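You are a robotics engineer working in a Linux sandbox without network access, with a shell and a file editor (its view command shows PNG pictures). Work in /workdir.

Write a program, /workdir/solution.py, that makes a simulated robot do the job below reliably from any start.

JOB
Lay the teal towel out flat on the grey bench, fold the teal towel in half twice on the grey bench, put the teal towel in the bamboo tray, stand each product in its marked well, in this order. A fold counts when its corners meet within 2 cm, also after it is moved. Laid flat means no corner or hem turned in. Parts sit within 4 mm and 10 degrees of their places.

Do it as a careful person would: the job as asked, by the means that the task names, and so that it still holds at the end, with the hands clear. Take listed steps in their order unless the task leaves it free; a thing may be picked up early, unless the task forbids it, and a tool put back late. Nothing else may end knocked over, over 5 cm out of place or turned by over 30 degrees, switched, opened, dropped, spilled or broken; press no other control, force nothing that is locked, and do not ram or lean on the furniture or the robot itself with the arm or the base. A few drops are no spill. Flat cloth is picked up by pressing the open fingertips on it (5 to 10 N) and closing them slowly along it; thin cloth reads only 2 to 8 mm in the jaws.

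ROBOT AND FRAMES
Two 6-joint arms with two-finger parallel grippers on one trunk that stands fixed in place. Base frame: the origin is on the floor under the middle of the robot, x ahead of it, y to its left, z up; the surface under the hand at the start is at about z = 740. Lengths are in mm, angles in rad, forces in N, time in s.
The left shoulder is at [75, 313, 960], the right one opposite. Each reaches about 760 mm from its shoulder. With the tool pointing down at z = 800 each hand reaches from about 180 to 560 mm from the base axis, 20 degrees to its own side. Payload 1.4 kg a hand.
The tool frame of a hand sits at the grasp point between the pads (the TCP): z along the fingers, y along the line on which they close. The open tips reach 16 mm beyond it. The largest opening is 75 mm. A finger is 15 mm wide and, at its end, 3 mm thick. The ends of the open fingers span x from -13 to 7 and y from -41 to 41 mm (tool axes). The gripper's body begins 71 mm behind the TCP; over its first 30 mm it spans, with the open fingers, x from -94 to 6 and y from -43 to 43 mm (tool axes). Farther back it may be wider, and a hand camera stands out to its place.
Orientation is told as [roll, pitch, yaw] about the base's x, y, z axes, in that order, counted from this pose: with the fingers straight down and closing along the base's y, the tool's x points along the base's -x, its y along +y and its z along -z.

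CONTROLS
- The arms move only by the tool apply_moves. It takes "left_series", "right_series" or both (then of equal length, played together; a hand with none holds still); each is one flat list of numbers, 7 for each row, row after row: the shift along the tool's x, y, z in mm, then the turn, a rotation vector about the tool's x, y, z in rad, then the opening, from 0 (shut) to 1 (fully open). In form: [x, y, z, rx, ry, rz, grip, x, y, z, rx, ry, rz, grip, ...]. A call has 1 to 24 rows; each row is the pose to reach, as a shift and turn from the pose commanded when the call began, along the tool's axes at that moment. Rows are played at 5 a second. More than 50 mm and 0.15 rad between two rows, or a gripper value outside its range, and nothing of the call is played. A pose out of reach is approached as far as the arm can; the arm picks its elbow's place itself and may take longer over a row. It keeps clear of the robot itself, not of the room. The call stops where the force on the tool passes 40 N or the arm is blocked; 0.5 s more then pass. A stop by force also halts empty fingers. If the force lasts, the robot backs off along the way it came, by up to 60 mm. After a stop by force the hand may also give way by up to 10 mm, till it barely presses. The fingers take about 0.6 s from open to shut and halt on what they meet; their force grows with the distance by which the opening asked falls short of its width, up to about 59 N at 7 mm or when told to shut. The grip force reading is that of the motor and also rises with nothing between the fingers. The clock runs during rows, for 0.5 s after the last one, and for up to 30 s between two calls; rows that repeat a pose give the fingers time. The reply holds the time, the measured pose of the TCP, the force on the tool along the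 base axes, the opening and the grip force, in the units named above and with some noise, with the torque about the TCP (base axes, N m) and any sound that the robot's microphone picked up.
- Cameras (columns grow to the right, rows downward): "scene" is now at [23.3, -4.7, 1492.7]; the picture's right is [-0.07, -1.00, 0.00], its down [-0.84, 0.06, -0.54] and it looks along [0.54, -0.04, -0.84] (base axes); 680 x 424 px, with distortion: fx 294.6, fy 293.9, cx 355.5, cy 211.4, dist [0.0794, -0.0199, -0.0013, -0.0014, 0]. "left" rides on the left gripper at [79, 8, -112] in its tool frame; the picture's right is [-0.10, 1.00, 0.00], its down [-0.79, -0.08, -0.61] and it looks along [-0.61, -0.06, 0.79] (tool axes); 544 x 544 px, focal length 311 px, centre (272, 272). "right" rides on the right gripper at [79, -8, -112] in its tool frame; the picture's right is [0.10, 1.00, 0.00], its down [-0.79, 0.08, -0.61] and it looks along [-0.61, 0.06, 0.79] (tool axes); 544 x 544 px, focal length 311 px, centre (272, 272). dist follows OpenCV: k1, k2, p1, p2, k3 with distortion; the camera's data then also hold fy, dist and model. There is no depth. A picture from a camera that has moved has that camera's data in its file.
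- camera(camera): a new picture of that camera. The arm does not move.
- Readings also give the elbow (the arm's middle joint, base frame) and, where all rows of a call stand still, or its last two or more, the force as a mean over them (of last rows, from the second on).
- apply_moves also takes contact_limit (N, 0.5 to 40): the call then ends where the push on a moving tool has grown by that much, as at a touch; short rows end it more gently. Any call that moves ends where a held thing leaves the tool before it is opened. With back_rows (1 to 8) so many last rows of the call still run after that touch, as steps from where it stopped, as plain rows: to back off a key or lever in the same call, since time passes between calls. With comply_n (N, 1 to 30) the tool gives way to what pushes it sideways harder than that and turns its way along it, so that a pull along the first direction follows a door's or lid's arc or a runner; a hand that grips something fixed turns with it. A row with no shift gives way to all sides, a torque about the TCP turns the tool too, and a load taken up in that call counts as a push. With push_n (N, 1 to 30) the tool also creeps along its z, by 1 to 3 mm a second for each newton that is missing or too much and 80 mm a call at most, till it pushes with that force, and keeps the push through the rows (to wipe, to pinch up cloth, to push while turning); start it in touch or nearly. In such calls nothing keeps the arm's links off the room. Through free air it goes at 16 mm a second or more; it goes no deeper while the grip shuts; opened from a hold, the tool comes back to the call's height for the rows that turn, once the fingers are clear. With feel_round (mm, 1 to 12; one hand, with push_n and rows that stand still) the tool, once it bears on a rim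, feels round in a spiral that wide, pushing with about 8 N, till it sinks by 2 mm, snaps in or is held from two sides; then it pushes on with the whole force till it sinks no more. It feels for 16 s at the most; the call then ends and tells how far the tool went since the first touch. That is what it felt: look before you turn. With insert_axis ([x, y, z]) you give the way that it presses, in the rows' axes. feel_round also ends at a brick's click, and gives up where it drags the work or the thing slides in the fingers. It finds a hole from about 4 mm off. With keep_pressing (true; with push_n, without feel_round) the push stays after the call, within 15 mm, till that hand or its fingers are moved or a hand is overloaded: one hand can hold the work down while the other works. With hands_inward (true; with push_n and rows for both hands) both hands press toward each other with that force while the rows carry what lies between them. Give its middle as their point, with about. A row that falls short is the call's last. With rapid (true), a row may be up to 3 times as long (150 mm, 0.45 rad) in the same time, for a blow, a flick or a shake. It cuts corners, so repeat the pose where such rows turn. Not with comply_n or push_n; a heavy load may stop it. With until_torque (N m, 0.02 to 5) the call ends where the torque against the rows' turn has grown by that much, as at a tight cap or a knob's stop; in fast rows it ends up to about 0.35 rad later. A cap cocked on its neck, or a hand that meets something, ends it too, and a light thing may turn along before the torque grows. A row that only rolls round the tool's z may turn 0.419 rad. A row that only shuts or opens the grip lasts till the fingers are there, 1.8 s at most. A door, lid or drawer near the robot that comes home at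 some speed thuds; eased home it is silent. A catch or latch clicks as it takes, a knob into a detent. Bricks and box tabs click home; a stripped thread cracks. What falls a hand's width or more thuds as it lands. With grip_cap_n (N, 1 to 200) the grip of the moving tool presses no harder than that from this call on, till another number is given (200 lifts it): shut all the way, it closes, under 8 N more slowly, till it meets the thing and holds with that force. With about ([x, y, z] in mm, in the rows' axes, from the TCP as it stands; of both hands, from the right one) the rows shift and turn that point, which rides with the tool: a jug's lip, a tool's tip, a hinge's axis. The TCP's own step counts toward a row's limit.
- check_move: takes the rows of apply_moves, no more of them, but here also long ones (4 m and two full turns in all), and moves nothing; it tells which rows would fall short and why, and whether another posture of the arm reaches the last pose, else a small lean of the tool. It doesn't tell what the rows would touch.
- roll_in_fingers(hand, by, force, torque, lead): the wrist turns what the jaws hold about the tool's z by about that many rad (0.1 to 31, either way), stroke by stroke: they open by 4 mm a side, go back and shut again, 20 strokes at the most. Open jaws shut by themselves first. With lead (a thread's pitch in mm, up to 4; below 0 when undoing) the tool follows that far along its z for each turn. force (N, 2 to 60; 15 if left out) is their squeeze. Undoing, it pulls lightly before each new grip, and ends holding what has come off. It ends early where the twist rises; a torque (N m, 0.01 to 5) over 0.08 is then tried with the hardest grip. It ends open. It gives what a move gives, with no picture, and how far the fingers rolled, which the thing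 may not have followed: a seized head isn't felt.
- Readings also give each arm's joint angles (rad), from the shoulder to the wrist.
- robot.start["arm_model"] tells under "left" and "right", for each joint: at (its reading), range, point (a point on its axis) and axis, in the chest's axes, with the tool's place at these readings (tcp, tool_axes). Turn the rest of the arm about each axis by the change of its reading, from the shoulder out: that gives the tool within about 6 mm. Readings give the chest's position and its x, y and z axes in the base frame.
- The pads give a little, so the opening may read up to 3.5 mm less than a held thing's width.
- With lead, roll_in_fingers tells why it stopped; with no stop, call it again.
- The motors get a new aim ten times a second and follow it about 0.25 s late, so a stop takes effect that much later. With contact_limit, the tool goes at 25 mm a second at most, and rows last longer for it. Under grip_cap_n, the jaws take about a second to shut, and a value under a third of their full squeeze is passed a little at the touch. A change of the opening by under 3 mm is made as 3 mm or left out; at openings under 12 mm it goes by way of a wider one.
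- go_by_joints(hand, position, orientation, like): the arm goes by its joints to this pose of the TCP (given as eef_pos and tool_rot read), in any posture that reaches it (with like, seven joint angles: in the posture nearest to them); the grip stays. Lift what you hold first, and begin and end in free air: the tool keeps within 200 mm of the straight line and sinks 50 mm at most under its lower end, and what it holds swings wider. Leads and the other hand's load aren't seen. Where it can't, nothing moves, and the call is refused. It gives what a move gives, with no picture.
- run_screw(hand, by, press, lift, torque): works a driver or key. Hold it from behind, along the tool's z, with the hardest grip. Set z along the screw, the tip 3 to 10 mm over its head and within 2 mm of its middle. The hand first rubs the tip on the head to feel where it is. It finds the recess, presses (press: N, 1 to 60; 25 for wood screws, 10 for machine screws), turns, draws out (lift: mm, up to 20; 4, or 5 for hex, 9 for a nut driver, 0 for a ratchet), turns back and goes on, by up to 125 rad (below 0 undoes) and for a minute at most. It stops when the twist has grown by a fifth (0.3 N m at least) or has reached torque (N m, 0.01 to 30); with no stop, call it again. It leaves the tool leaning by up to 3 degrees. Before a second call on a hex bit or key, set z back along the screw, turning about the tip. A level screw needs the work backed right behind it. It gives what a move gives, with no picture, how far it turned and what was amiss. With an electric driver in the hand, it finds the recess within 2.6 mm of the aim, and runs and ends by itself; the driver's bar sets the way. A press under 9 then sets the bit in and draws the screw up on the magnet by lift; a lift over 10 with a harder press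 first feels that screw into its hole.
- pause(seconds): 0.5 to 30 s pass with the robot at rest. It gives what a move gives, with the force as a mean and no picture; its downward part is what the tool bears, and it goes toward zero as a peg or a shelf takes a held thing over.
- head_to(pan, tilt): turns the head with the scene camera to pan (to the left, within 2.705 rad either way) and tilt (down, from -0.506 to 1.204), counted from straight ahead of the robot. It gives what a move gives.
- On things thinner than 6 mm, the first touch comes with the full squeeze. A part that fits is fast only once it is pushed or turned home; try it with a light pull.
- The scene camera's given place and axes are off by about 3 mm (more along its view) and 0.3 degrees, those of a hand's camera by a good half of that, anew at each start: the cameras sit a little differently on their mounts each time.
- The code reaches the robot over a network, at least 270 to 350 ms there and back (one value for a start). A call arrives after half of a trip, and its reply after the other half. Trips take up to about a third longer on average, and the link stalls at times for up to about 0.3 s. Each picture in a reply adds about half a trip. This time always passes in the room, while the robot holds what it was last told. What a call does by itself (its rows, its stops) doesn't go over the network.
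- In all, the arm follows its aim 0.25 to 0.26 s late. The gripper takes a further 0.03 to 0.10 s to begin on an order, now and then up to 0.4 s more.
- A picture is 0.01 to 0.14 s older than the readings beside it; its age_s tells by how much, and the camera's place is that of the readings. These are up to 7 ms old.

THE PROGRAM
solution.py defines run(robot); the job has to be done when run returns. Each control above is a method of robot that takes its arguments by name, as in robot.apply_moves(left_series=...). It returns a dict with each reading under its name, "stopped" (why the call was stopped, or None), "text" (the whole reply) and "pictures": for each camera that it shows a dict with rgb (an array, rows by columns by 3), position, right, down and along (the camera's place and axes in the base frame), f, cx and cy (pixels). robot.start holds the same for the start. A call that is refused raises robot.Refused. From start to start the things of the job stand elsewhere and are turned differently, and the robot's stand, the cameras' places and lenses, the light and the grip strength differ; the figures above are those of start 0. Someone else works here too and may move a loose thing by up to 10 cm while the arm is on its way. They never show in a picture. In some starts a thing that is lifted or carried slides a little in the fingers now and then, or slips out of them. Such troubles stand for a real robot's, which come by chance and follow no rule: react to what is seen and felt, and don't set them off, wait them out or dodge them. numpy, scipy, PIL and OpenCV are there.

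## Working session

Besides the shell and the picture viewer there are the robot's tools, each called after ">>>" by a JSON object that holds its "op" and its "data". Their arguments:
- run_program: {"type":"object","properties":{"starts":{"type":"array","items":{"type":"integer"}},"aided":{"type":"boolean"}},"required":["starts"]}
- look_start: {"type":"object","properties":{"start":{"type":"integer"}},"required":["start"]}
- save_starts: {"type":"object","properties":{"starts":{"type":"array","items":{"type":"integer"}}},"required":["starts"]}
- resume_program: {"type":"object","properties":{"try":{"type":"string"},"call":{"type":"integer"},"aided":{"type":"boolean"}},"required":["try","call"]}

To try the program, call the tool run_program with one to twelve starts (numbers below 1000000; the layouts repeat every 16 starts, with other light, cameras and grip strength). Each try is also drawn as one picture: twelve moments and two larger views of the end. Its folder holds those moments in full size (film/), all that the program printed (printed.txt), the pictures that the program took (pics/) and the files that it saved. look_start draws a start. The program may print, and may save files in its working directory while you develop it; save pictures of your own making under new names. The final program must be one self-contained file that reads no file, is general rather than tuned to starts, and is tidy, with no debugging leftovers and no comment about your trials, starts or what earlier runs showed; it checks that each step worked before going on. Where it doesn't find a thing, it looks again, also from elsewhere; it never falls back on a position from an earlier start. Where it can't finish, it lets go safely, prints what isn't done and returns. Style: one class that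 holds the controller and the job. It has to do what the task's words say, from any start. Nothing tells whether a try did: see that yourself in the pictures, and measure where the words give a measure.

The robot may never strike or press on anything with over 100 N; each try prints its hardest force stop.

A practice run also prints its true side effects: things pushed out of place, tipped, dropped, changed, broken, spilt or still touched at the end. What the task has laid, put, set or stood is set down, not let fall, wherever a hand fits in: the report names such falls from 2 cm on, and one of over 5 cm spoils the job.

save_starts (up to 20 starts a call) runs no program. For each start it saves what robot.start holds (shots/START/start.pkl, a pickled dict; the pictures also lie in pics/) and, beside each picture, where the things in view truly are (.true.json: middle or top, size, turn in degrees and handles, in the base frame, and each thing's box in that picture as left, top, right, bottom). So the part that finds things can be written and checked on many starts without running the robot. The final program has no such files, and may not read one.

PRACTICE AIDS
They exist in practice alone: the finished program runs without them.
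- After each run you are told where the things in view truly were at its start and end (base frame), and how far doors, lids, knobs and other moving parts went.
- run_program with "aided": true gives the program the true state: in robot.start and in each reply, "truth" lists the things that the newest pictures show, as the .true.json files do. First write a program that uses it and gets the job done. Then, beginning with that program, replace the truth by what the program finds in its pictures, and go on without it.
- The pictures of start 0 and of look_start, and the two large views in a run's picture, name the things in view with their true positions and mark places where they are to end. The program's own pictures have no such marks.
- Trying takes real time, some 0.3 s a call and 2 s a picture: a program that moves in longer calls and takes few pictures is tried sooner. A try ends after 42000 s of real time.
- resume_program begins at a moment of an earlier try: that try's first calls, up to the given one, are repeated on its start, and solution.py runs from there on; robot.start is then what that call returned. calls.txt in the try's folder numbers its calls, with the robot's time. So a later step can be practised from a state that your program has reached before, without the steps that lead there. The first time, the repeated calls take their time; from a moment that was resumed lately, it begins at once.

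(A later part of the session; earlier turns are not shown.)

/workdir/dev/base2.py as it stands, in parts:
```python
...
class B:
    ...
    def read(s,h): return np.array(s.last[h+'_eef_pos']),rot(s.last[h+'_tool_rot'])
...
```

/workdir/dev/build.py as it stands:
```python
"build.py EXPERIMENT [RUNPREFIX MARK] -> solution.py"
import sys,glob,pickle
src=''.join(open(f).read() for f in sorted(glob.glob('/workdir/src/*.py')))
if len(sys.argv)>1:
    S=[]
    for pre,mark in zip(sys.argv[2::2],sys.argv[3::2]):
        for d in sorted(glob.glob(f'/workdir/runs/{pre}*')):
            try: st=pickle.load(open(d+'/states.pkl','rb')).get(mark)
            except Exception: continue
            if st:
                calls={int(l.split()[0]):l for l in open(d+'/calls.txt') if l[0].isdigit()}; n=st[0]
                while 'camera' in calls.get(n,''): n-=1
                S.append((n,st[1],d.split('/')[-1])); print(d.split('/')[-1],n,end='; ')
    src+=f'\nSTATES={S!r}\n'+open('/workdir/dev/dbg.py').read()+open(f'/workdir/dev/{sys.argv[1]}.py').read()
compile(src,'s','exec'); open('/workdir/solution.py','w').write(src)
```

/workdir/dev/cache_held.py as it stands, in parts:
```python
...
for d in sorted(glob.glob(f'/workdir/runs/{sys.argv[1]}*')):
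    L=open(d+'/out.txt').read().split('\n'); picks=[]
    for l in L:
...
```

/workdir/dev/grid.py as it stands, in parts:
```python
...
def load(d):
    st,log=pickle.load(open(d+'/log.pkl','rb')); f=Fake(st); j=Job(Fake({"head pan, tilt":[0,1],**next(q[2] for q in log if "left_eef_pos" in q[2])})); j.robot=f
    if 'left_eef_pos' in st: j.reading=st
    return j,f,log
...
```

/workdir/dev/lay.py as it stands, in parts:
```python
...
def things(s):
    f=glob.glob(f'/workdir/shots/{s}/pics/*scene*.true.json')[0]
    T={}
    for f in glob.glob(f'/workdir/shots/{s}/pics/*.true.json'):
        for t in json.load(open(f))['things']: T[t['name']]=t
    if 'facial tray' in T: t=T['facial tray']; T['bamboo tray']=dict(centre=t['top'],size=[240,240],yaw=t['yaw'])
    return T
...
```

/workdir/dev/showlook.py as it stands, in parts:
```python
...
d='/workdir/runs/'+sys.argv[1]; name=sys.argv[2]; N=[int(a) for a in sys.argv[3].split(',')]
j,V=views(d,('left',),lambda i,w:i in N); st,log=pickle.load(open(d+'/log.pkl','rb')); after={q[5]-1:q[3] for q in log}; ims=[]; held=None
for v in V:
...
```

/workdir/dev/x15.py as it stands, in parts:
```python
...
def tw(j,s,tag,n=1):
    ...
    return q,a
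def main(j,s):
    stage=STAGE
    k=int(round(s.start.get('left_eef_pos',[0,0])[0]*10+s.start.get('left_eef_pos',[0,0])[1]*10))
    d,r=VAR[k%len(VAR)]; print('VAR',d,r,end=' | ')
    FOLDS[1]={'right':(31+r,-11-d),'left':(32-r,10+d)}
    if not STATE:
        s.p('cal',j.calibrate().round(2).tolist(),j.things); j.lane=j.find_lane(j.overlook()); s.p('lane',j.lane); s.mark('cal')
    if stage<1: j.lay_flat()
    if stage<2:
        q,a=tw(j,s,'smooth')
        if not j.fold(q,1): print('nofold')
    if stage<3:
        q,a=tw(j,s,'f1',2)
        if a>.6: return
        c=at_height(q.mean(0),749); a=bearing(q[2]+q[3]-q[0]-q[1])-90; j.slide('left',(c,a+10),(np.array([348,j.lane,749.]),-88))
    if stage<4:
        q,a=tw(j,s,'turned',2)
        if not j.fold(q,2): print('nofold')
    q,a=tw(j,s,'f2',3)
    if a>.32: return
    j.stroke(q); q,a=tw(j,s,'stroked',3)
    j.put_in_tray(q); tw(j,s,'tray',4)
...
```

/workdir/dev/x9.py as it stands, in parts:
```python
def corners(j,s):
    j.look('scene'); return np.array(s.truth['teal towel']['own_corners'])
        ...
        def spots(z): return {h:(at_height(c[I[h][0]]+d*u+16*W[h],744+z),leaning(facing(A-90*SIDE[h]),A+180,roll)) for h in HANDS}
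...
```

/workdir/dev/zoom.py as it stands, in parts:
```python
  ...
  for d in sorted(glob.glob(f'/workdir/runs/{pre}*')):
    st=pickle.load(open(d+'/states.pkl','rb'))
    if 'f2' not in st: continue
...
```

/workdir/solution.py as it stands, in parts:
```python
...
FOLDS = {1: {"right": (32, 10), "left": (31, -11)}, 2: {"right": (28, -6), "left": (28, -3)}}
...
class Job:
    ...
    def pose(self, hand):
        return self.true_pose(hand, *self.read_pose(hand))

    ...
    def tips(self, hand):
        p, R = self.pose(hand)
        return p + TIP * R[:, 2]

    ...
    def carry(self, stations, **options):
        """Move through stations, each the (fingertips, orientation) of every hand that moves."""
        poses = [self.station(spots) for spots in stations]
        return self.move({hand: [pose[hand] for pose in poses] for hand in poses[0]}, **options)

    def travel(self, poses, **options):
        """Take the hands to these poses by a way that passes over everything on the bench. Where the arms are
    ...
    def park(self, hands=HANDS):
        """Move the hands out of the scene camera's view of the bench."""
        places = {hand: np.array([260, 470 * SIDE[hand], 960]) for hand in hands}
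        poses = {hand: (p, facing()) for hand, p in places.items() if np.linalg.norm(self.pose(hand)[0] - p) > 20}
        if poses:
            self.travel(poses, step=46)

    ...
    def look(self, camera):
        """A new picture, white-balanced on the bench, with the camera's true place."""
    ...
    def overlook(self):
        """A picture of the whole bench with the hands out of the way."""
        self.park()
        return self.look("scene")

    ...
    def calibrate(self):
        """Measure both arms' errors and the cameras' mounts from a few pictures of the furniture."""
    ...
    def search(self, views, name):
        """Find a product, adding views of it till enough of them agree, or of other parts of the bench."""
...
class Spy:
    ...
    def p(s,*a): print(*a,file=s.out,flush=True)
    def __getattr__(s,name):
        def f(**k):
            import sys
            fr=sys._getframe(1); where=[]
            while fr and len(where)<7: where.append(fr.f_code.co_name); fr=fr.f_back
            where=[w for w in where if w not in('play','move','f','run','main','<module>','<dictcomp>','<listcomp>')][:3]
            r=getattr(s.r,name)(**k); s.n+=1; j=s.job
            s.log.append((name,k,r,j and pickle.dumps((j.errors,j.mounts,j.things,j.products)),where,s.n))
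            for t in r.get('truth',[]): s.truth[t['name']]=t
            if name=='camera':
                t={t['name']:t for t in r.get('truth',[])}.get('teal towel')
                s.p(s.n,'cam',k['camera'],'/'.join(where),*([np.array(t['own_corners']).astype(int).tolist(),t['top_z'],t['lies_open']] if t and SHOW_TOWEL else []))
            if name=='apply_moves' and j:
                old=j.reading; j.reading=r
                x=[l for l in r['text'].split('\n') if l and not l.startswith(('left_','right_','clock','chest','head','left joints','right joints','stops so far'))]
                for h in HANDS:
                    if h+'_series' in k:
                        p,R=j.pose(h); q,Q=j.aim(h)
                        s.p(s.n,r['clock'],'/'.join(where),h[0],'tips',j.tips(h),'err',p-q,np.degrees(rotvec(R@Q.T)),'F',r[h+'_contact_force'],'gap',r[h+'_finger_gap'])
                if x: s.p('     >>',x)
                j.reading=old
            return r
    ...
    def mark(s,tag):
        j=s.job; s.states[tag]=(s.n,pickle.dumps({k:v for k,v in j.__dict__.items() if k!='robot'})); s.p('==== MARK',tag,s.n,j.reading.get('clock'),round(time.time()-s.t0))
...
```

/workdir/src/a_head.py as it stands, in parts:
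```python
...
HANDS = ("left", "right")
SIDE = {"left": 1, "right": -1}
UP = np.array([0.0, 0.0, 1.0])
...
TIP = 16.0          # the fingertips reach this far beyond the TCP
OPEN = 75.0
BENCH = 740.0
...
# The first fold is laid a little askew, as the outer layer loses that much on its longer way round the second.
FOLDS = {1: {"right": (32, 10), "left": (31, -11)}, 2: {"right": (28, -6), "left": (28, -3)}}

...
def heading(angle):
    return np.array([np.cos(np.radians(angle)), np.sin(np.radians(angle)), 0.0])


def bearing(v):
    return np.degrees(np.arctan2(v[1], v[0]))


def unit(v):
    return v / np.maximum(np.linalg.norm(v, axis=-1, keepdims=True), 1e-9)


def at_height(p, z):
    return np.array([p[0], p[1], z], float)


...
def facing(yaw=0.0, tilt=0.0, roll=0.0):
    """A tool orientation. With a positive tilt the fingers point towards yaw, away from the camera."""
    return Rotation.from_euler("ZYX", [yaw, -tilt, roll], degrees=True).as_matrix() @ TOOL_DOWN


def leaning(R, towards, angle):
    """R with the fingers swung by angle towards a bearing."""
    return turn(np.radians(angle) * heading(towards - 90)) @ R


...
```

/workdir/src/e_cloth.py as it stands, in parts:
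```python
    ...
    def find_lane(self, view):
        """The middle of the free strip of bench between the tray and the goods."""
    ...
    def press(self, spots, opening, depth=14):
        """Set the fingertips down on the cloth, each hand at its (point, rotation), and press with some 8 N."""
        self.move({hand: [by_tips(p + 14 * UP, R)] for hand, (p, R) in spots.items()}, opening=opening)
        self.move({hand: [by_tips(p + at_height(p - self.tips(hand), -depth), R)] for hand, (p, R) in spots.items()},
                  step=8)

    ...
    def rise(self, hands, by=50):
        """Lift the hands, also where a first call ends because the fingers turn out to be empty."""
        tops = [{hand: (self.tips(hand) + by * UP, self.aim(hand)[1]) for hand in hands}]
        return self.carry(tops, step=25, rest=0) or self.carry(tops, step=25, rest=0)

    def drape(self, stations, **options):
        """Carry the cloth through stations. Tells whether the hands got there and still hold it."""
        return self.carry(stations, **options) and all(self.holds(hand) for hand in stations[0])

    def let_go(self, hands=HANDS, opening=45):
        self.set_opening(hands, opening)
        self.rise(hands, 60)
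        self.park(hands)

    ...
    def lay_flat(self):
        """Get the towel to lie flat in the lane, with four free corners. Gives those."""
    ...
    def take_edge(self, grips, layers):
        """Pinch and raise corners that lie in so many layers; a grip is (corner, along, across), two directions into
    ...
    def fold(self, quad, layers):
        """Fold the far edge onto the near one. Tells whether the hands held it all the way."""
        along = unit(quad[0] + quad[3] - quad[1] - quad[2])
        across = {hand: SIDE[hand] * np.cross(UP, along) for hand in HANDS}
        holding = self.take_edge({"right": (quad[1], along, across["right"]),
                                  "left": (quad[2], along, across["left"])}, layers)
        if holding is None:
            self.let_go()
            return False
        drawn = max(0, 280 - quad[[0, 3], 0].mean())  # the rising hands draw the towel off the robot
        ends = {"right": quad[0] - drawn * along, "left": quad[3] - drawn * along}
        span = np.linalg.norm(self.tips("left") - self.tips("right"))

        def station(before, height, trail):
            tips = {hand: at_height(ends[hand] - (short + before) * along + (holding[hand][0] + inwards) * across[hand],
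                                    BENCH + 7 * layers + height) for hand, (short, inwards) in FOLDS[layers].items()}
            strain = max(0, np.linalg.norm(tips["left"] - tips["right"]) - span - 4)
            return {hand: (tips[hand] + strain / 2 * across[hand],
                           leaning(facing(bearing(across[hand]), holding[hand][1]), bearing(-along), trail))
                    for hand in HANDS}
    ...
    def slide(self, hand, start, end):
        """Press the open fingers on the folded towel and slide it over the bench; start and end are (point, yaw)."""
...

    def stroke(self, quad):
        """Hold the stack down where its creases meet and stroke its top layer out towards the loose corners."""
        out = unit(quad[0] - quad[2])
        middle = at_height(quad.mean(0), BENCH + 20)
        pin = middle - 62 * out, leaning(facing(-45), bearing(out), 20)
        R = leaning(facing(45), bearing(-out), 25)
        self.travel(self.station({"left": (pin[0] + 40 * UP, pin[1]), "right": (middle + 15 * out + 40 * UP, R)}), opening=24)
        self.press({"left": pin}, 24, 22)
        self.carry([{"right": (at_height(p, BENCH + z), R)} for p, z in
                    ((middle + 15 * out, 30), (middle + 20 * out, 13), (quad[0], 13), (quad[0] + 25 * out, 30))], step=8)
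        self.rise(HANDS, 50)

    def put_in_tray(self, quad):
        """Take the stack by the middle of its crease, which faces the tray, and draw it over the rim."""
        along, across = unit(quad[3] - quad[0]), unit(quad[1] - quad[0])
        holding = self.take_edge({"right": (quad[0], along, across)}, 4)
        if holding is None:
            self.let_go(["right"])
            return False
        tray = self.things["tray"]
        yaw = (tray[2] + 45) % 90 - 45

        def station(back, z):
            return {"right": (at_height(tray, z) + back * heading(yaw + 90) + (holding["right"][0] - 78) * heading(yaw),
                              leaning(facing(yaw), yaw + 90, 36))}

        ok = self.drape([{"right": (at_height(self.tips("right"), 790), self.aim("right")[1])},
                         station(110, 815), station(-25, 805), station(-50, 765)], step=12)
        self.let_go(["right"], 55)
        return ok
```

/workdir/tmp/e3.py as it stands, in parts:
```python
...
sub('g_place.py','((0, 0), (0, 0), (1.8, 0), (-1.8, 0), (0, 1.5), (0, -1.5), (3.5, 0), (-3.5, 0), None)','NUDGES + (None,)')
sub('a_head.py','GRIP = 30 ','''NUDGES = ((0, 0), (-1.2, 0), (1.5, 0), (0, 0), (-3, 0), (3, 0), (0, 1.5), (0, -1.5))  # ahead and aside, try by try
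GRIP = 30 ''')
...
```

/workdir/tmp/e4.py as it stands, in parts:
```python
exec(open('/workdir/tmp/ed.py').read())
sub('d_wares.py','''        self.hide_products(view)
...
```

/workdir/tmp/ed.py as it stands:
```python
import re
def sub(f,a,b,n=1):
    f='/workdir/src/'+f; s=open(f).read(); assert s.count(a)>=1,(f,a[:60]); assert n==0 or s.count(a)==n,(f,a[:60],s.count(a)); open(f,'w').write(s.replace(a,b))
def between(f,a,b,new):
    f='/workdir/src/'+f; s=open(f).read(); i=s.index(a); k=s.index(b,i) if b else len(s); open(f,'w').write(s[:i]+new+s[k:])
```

View /workdir/tmp/a.png

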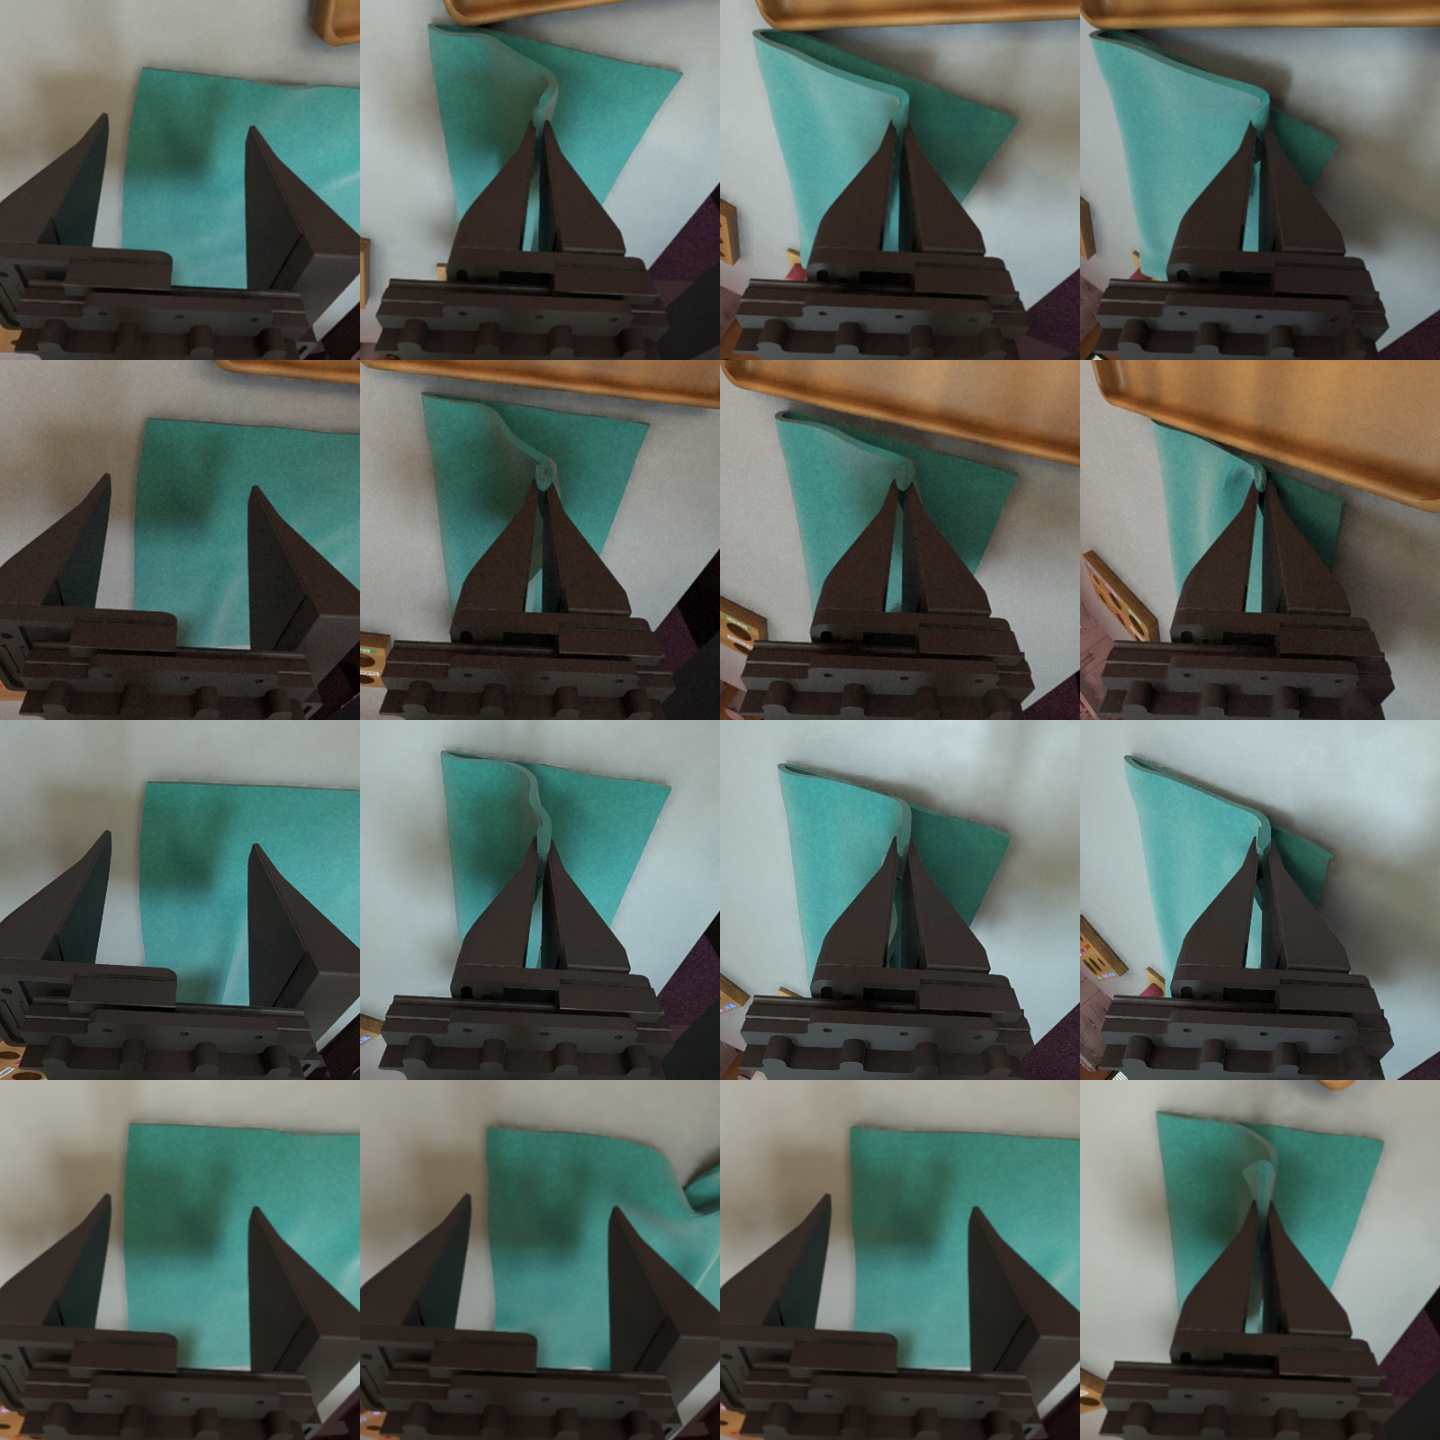

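```bash
cd /workdir; cat > dev/f1tab.py <<'E'
import re,ast,glob,pickle,sys,numpy as np
for d in sorted(glob.glob('runs/0[4-9]*')):
    if d[5:8]<sys.argv[1]: continue
    try: S=pickle.load(open(d+'/states.pkl','rb'))
    except Exception: continue
    if 'f1' not in S or 'smooth' not in S: continue
    st,log=pickle.load(open(d+'/log.pkl','rb')); L={e[5]:e for e in log}
    def C(n):
        t=[t for t in L[n][2].get('truth',[]) if t['name']=='teal towel']; return np.array(t[0]['own_corners'])
    try: c0,c=C(S['smooth'][0]),C(S['f1'][0])
    except Exception: continue
    m=c0.mean(0); k={(p[0]>m[0],p[1]>m[1]):i for i,p in enumerate(c0)}
    A,B,Cc,D=c[[k[0,0],k[1,0],k[1,1],k[0,1]]]; w=D-A; w[2]=0; w/=np.linalg.norm(w); f=np.array([-w[1],w[0],0])
    F=re.search(r'^FOLDS = \{1: (.*?\}), 2',open(d+'/solution.py').read(),re.M); t=open(d+'/out.txt').read(); t=t[t.index('MARK smooth'):t.index('MARK f1')]
    W={h:re.findall(r'^W %s .*None \[(.*?)\] \[(.*?)\]'%h,t,re.M) for h in('right','left')}
    v=re.search(r'VAR (\S+) (\S+)',open(d+'/printed.txt').read())
    o=lambda a,s:np.array([a@f,s*a@w,a[2]]).round().astype(int).tolist()
    print(d[5:].replace('start',''),(v.groups() if v else F and re.sub(r'[a-z":{} ]','',F[1])),'R',o(B-A,-1),'L',o(Cc-D,1),[' '.join(W[h][-1]).replace('.','').split() if W[h] else '' for h in W].__str__().replace("'",'').replace(' ',''))
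E
python3 dev/f1tab.py 042
```

```text
042_28 (148,6),(148,-11) R [7, -7, 18] L [17, 4, 15] [,]
042_31 (148,6),(148,-11) R [11, -7, 17] L [21, 4, 10] [,]
042_32 (148,6),(148,-11) R [7, -9, 16] L [14, 3, 12] [,]
042_33 (148,6),(148,-11) R [10, -8, 15] L [13, 5, 11] [,]
042_34 (148,6),(148,-11) R [3, -11, 21] L [-13, 8, 9] [,]
042_35 (148,6),(148,-11) R [9, -11, 16] L [-1, 10, 10] [,]
042_36 (148,6),(148,-11) R [1, -8, 18] L [21, 4, 10] [,]
042_45 (148,6),(148,-11) R [14, -10, 14] L [22, 7, 12] [,]
043_28 (32,10),(31,-11) R [6, -16, 15] L [-9, 7, 21] [[32,24,13,13,-0],[41,-8,12,19,20]]
043_31 (32,10),(31,-11) R [62, -16, 5] L [44, 17, 1] [[28,33,12,17,-0],[34,-9,12,17,5]]
043_32 (32,10),(31,-11) R [5, -12, 16] L [-3, 8, 18] [[30,35,13,16,0],[38,-2,14,19,5]]
043_33 (32,10),(31,-11) R [-37, -47, 7] L [24, 51, 21] [[31,33,11,17,-0],[34,-5,12,16,5]]
043_35 (32,10),(31,-11) R [11, -20, 14] L [-14, 10, 3] [[38,33,14,17,-0],[37,-19,14,20,15]]
043_45 (32,10),(31,-11) R [-43, -26, 16] L [-83, 15, 4] [[71,26,14,21,40],]
044_28 (32,10),(31,-11) R [4, -16, 10] L [-5, 11, 10] [[36,26,13,16,-0],[52,-6,36,19,15]]
044_31 (32,10),(31,-11) R [6, -12, 15] L [-3, 8, 8] [[35,29,12,17,-0],[56,-2,41,15,10]]
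044_32 (32,10),(31,-11) R [-13, -14, 19] L [-3, 6, 9] [[31,31,13,17,10],[42,-9,13,19,10]]
044_33 (32,10),(31,-11) R [5, -12, 13] L [2, 9, 12] [[33,32,11,17,-0],[35,-6,12,17,5]]
044_35 (32,10),(31,-11) R [-314, -9, -3] L [-285, 5, 1] [,]
044_45 (32,10),(31,-11) R [-9, -23, 12] L [-20, 12, 3] [[38,32,19,22,41],[34,-15,13,16,0]]
045_48 (32,10),(31,-11) R [-4, -11, 14] L [3, 1, 8] [[33,32,12,16,0],[36,-11,14,19,15]]
045_49 (32,10),(31,-11) R [5, -11, 13] L [-1, 7, 8] [[33,29,13,16,-0],[39,-11,14,19,10]]
045_50 (32,10),(31,-11) R [4, -11, 13] L [-17, 8, 4] [[35,29,11,17,-0],[31,-15,13,17,0]]
045_51 (32,10),(31,-11) R [1, -15, 16] L [-4, 11, 5] [[35,28,13,16,-0],[34,-17,14,21,25]]
045_52 (32,10),(31,-11) R [4, -13, 13] L [1, 7, 7] [[32,28,11,16,-0],[33,-12,14,19,10]]
045_53 (32,10),(31,-11) R [-2, -8, 14] L [1, 4, 9] [[33,33,14,16,-0],[41,-5,14,20,5]]
045_54 (32,10),(31,-11) R [-3, -12, 16] L [-2, 5, 13] [[41,27,5,17,0],[40,-8,14,17,15]]
045_59 (32,10),(31,-11) R [5, -8, 14] L [1, 6, 11] [[34,30,15,16,0],[39,-10,14,20,10]]
046_48 (32,10),(31,-11) R [1, -9, 13] L [-2, 8, 6] [[37,32,11,17,-0],[51,-4,40,18,10]]
046_49 (32,10),(31,-11) R [-3, -7, 15] L [-2, 1, 6] [[37,30,11,17,-0],[35,-13,13,19,10]]
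046_50 (32,10),(31,-11) R [-5, -15, 18] L [-7, 5, 15] [[33,28,14,16,-0],[41,-11,14,19,10]]
046_51 (32,10),(31,-11) R [5, -12, 16] L [-3, 7, 7] [[30,27,10,17,-0],[36,-12,14,19,20]]
046_52 (32,10),(31,-11) R [7, -12, 13] L [3, 10, 12] [[36,30,12,17,0],[52,-4,41,17,5]]
046_53 (32,10),(31,-11) R [12, -16, 5] L [0, 9, 10] [[32,32,11,16,-0],[37,-10,13,17,0]]
046_59 (32,10),(31,-11) R [1, -8, 13] L [-2, -2, 12] [[39,26,16,16,-0],[37,-16,14,21,15]]
061_0 ('4', '4') R [-5, 15, 8] L [13, -26, 18] [[43,18,12,17,0],[30,-39,13,21,15]]
061_1 ('12', '8') R [-10, 15, 15] L [12, -31, 6] [[44,2,12,17,0],[23,-52,9,21,25]]
061_10 ('12', '8') R [-12, 22, 4] L [29, -4, 10] [[57,3,39,17,0],[26,-34,11,17,-0]]
061_12 ('8', '8') R [-14, 19, 11] L [4, -26, 11] [[46,14,14,17,-0],[30,-38,13,21,30]]
061_2 ('4', '4') R [-32, 15, 7] L [8, -27, 11] [[40,15,13,18,5],[34,-35,14,19,10]]
061_3 ('12', '8') R [-11, 21, 14] L [11, -31, 12] [[92,20,71,16,-0],[76,-10,72,19,15]]
061_4 ('8', '2') R [-9, 17, 10] L [12, -23, 11] [[59,4,41,16,0],[32,-38,14,19,10]]
061_5 ('8', '2') R [-3, 7, 8] L [-13, -25, 10] [[54,-7,40,15,-0],[26,-36,14,19,30]]
061_6 ('12', '8') R [-13, 16, 8] L [18, -29, 7] [[63,1,41,17,0],[27,-40,11,19,5]]
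061_7 ('4', '4') R [-10, 10, 15] L [7, -20, 5] [[35,13,11,15,-0],[32,-38,12,20,10]]
061_8 ('12', '8') R [-15, 20, 14] L [20, -28, 9] [[51,5,11,18,0],[23,-39,14,18,10]]
061_9 ('4', '4') R [-36, 4, 29] L [3, -27, 19] [[44,6,15,15,0],[34,-38,15,24,20]]
```

```bash
cd /workdir; for d in runs/04[7-9]* runs/05[0-4]*; do echo "$d: $(grep -E '^(WAY|ROT|PIN|SQ)=' $d/solution.py | tr '\n' ' ')"; cat $d/printed.txt | cut -c1-600; echo; done
```

```text
runs/047_start52: WAY=[('h',0,790,-5),[(110,815,-5)],[(-25,805,-5)],[(-50,765,36)]] 
start [[-6,8],[0,16],[7,-1]] 18 | rise [[-6,8],[0,16],[6,-6]] 22 |  [[-6,8],[0,16],[7,-6]] 23 |  [[-5,8],[2,17],[4,-5]] 22 |  [[-4,2],[5,11],[6,-11]] 21 |  [[-4,2],[6,9],[9,-14]] 23 | end [[-4,2],[6,8],[8,-16]] 24 | 

runs/048_start52: WAY=[('h',25,840,10),('h',45,915,0),[(85,915,0)],[(75,880,0),(30,835,10)],[(-20,795,20)],[(-50,765,36)]] 
start [[-6,8],[0,16],[7,-1]] 18 | rise [[-6,7],[0,16],[6,-7]] 23 |  [[-6,7],[0,16],[6,-5]] 21 |  [[-9,40],[7,49],[-10,56]] 56 |  [[-10,46],[7,58],[-9,66]] 66 |  [[-5,32],[16,47],[-3,38]] 49 |  [[-5,29],[16,47],[-1,32]] 49 |  [[-5,26],[13,41],[-1,8]] 43 | end [[-5,26],[12,40],[-1,8]] 42 | 

runs/049_start52: WAY=[('h',10,835,0),[(110,845,0)],[(20,860,0)],[(-15,850,0)],[(-40,805,0),(-50,765,5)]] 
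start [[-6,8],[0,16],[7,-1]] 18 | rise [[-6,8],[0,16],[7,-6]] 23 |  [[-7,7],[-2,17],[6,-3]] 21 |  [[-5,8],[1,17],[4,-3]] 20 |  [[-2,6],[7,16],[5,-6]] 22 |  [[-2,6],[7,16],[5,-9]] 25 |  [[-1,3],[7,13],[5,-17]] 29 | end [[-1,3],[7,13],[5,-13]] 26 | 

runs/050_start52: WAY=[('h',0,790,0),[(110,815,0)],[(-25,805,0)],[(-45,765,20)]] ROT=-90 PIN=(18,76,66,14,22,0) 
start [[-6,8],[0,16],[7,-1]] 18 | rot [[7,6],[16,-1],[-1,-9]] 18 | rise [[10,4],[17,-5],[-4,-9]] 21 |  [[9,4],[17,-3],[-4,-7]] 21 |  [[10,2],[16,-6],[-5,-4]] 21 |  [[11,-2],[18,-9],[-2,-9]] 20 |  [[12,-3],[20,-11],[-1,-15]] 22 | end [[11,-4],[19,-11],[-2,-16]] 21 | 

runs/051_start52: WAY=[('h',0,790,0),[(110,815,0)],[(-25,805,0)],[(-45,765,20)]] ROT=90 PIN=(18,25,66,14,22,0) 
start [[-6,8],[0,16],[7,-1]] 18 | rot [[-8,-5],[-15,2],[5,6]] 20 | rise [[-6,-2],[-17,-18],[-3,-12]] 24 |  [[-5,-1],[-16,1],[-1,7]] 16 |  [[-5,-1],[-16,2],[-1,7]] 16 |  [[-5,-1],[-16,2],[-2,7]] 16 |  [[-5,-2],[-16,-10],[-2,-4]] 18 | end [[3,-14],[-4,-12],[16,-5]] 21 | 

runs/052_start52: WAY=[('h',0,790,0),[(110,815,0)],[(-25,805,0)],[(-45,765,20)]] ROT=90 PIN=(18,76,66,14,22,0) 
start [[-6,8],[0,16],[7,-1]] 18 | rot [[-8,-5],[-15,2],[5,6]] 20 | rise [[-9,-11],[-20,-11],[-5,15]] 30 |  [[-14,1],[-19,3],[2,55]] 56 |  [[-15,3],[-20,6],[5,57]] 57 |  [[-15,3],[-21,6],[4,57]] 56 |  [[-12,-3],[-20,-8],[2,37]] 50 | end [[-8,-6],[-13,-4],[11,-1]] 24 | 

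runs/053_start52: WAY=[('h',0,790,0),[(110,815,0),(-25,805,0),(-45,765,20)]] ROT=0 PIN=(18,76,66,14,22,0) SQ=(30,[(0,-10),(12,-10),(24,-10)]) 
start [[-6,8],[0,16],[7,-1]] 18 | rise [[-6,7],[0,16],[7,-7]] 24 |  [[-7,7],[-1,16],[6,-7]] 24 |  [[-3,1],[5,8],[7,-16]] 24 | end [[-3,1],[5,8],[7,-16]] 24 | 34 35
push [[-3,1],[5,8],[7,-16]] 24 | push [[-3,1],[5,8],[7,-16]] 24 | push [[-3,1],[5,8],[7,-16]] 24 | up [[-3,1],[5,8],[7,-16]] 24 | end [[-3,1],[5,8],[7,-16]] 24 | 

runs/054_start52: WAY=[('h',0,790,0),[(110,815,0),(-25,805,0),(-45,765,20)]] ROT=0 PIN=(18,76,66,14,22,0) SQ=(30,[(0,-10),(12,-10),(24,-10)]) 
start [[-6,8],[0,16],[7,-1]] 18 | rise [[-6,8],[0,16],[6,-6]] 22 |  [[-6,8],[0,17],[6,-6]] 23 |  [[-3,4],[5,12],[7,-13]] 25 | end [[-3,3],[5,11],[7,-14]] 25 | 35 31
push [[-3,3],[5,11],[6,-13]] 24 | push [[-3,3],[5,11],[6,-13]] 24 | push [[-3,3],[5,11],[6,-13]] 24 | up [[-3,4],[5,12],[7,-12]] 24 | end [[-3,4],[5,12],[7,-12]] 24 | 
```

```bash
cd /workdir; python3 - <<'E'
exec(open('/workdir/tmp/ed.py').read())
sub('a_head.py','FOLDS = {1: {"right": (32, 10), "left": (31, -11)}, 2: {"right": (28, -6), "left": (28, -3)}}','FOLDS = {1: {"right": (30, -10), "left": (31, 2)}, 2: {"right": (28, -1), "left": (28, -12)}}')
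between('e_cloth.py','    def stroke(self, quad):',None,'''    def stroke(self, quad):
        """Hold the stack down where its creases meet and stroke its top layer out towards the loose corners."""
        out = unit(quad[3] - quad[1])
        middle = at_height(quad.mean(0), BENCH + 20)
        pin = middle - 62 * out, leaning(facing(45), bearing(out), 20)
        R = leaning(facing(-45), bearing(-out), 25)
        self.travel(self.station({"right": (pin[0] + 40 * UP, pin[1]), "left": (middle + 15 * out + 40 * UP, R)}),
                    opening=24)
        self.press({"right": pin}, 24, 22)
        self.carry([{"left": (at_height(p, BENCH + z), R)} for p, z in
                    ((middle + 15 * out, 30), (middle + 20 * out, 13), (quad[3], 13), (quad[3] + 25 * out, 30))], step=8)
        self.rise(HANDS, 50)

    def put_in_tray(self, quad):
        """Take the stack by the middle of its first crease, which faces the tray, and draw it over the rim."""
        along, across = unit(quad[3] - quad[0]), unit(quad[1] - quad[0])
        holding = self.take_edge({"right": (quad[0], along, across)}, 4)
        if holding is None:
            self.let_go(["right"])
            return False
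        tray = self.things["tray"]
        yaw = (tray[2] + 45) % 90 - 45

        def station(back, z, lean=0):
            return {"right": (at_height(tray, z) + back * heading(yaw + 90) + (holding["right"][0] - 78) * heading(yaw),
                              leaning(facing(yaw), yaw + 90, lean))}

        held = self.drape([{"right": (at_height(self.tips("right"), 790), facing(bearing(across)))},
                           station(110, 815), station(-25, 805), station(-45, 765, 20)], step=12)
        self.let_go(["right"], 55)
        return held
''')
sub('e_cloth.py','''        drawn = max(0, 280 - quad[[0, 3], 0].mean())  # the rising hands draw the towel off the robot
        ends = {"right": quad[0] - drawn * along, "left": quad[3] - drawn * along}
''','''        x, y, _ = quad[[0, 3]].mean(0)  # the rising hands draw the towel off the robot and to the middle of the lane
        drawn = np.array([max(0, 280 - x), np.clip(self.lane + 5 - y, -15, 15) * (layers == 1), 0])
        ends = {"right": quad[0] + drawn, "left": quad[3] + drawn}
''')
s=open('dev/x15.py').read()
s=s[:s.index('def main')]+'''def peek(j,s,spots,tag):
    """spots: hand -> (point, yaw, tilt)"""
    poses={}
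    for h,(p,yaw,tilt) in spots.items():
        R=facing(yaw,tilt); t=p-R@(180*np.array([-0.22,0,0.975])+[79,8*SIDE[h],-112]); poses[h]=(t+TIP*R[:,2],R)
    j.travel(j.station(poses),opening=OPEN) if j.pose(next(iter(spots)))[0][2]>900 else j.carry([poses])
    for h in spots: j.look(h); s.p('PEEK',tag,h,s.n)
def main(j,s):
    stage=STAGE
    if not STATE:
        s.p('cal',j.calibrate().round(2).tolist(),j.things); j.lane=j.find_lane(j.overlook()); s.p('lane',j.lane); s.mark('cal')
    if stage<1: j.lay_flat()
    if stage<2:
        q,a=tw(j,s,'smooth')
        if not j.fold(q,1): print('nofold')
    if stage<3:
        q,a=tw(j,s,'f1',2)
        if a>.6: return
        for t in(-10,35): peek(j,s,{'right':(q[0]+8*UP,90,t),'left':(q[3]+8*UP,-90,t)},'f1')
        j.park(['left'])
        c=at_height(q.mean(0),749); a=bearing(q[2]+q[3]-q[0]-q[1])-90; j.slide('right',(c,a+88),(np.array([348,j.lane,749.]),-10))
    if stage<4:
        q,a=tw(j,s,'turned',2)
        if not j.fold(q,2): print('nofold')
    q,a=tw(j,s,'f2',3)
    if a>.32: return
    j.stroke(q); q,a=tw(j,s,'stroked',3)
    for y,t in((-60,-10),(-45,30),(-95,45)): peek(j,s,{'left':(q[3]+5*UP,y,t)},'f2')
    j.park(['left'])
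    j.put_in_tray(q); q,a=tw(j,s,'tray',4)
    yaw=(j.things['tray'][2]+45)%90-45; c=q[np.argmax(q@heading(yaw+135))]
    for y,t in((-30,-10),(-45,25)): peek(j,s,{'right':(c+10*UP,y+yaw,t)},'tray')
STAGE=0
'''
open('dev/x15.py','w').write(s)
E
python3 dev/build.py x15 && grep -c 'first crease, which faces' solution.py
```

```text
1
```

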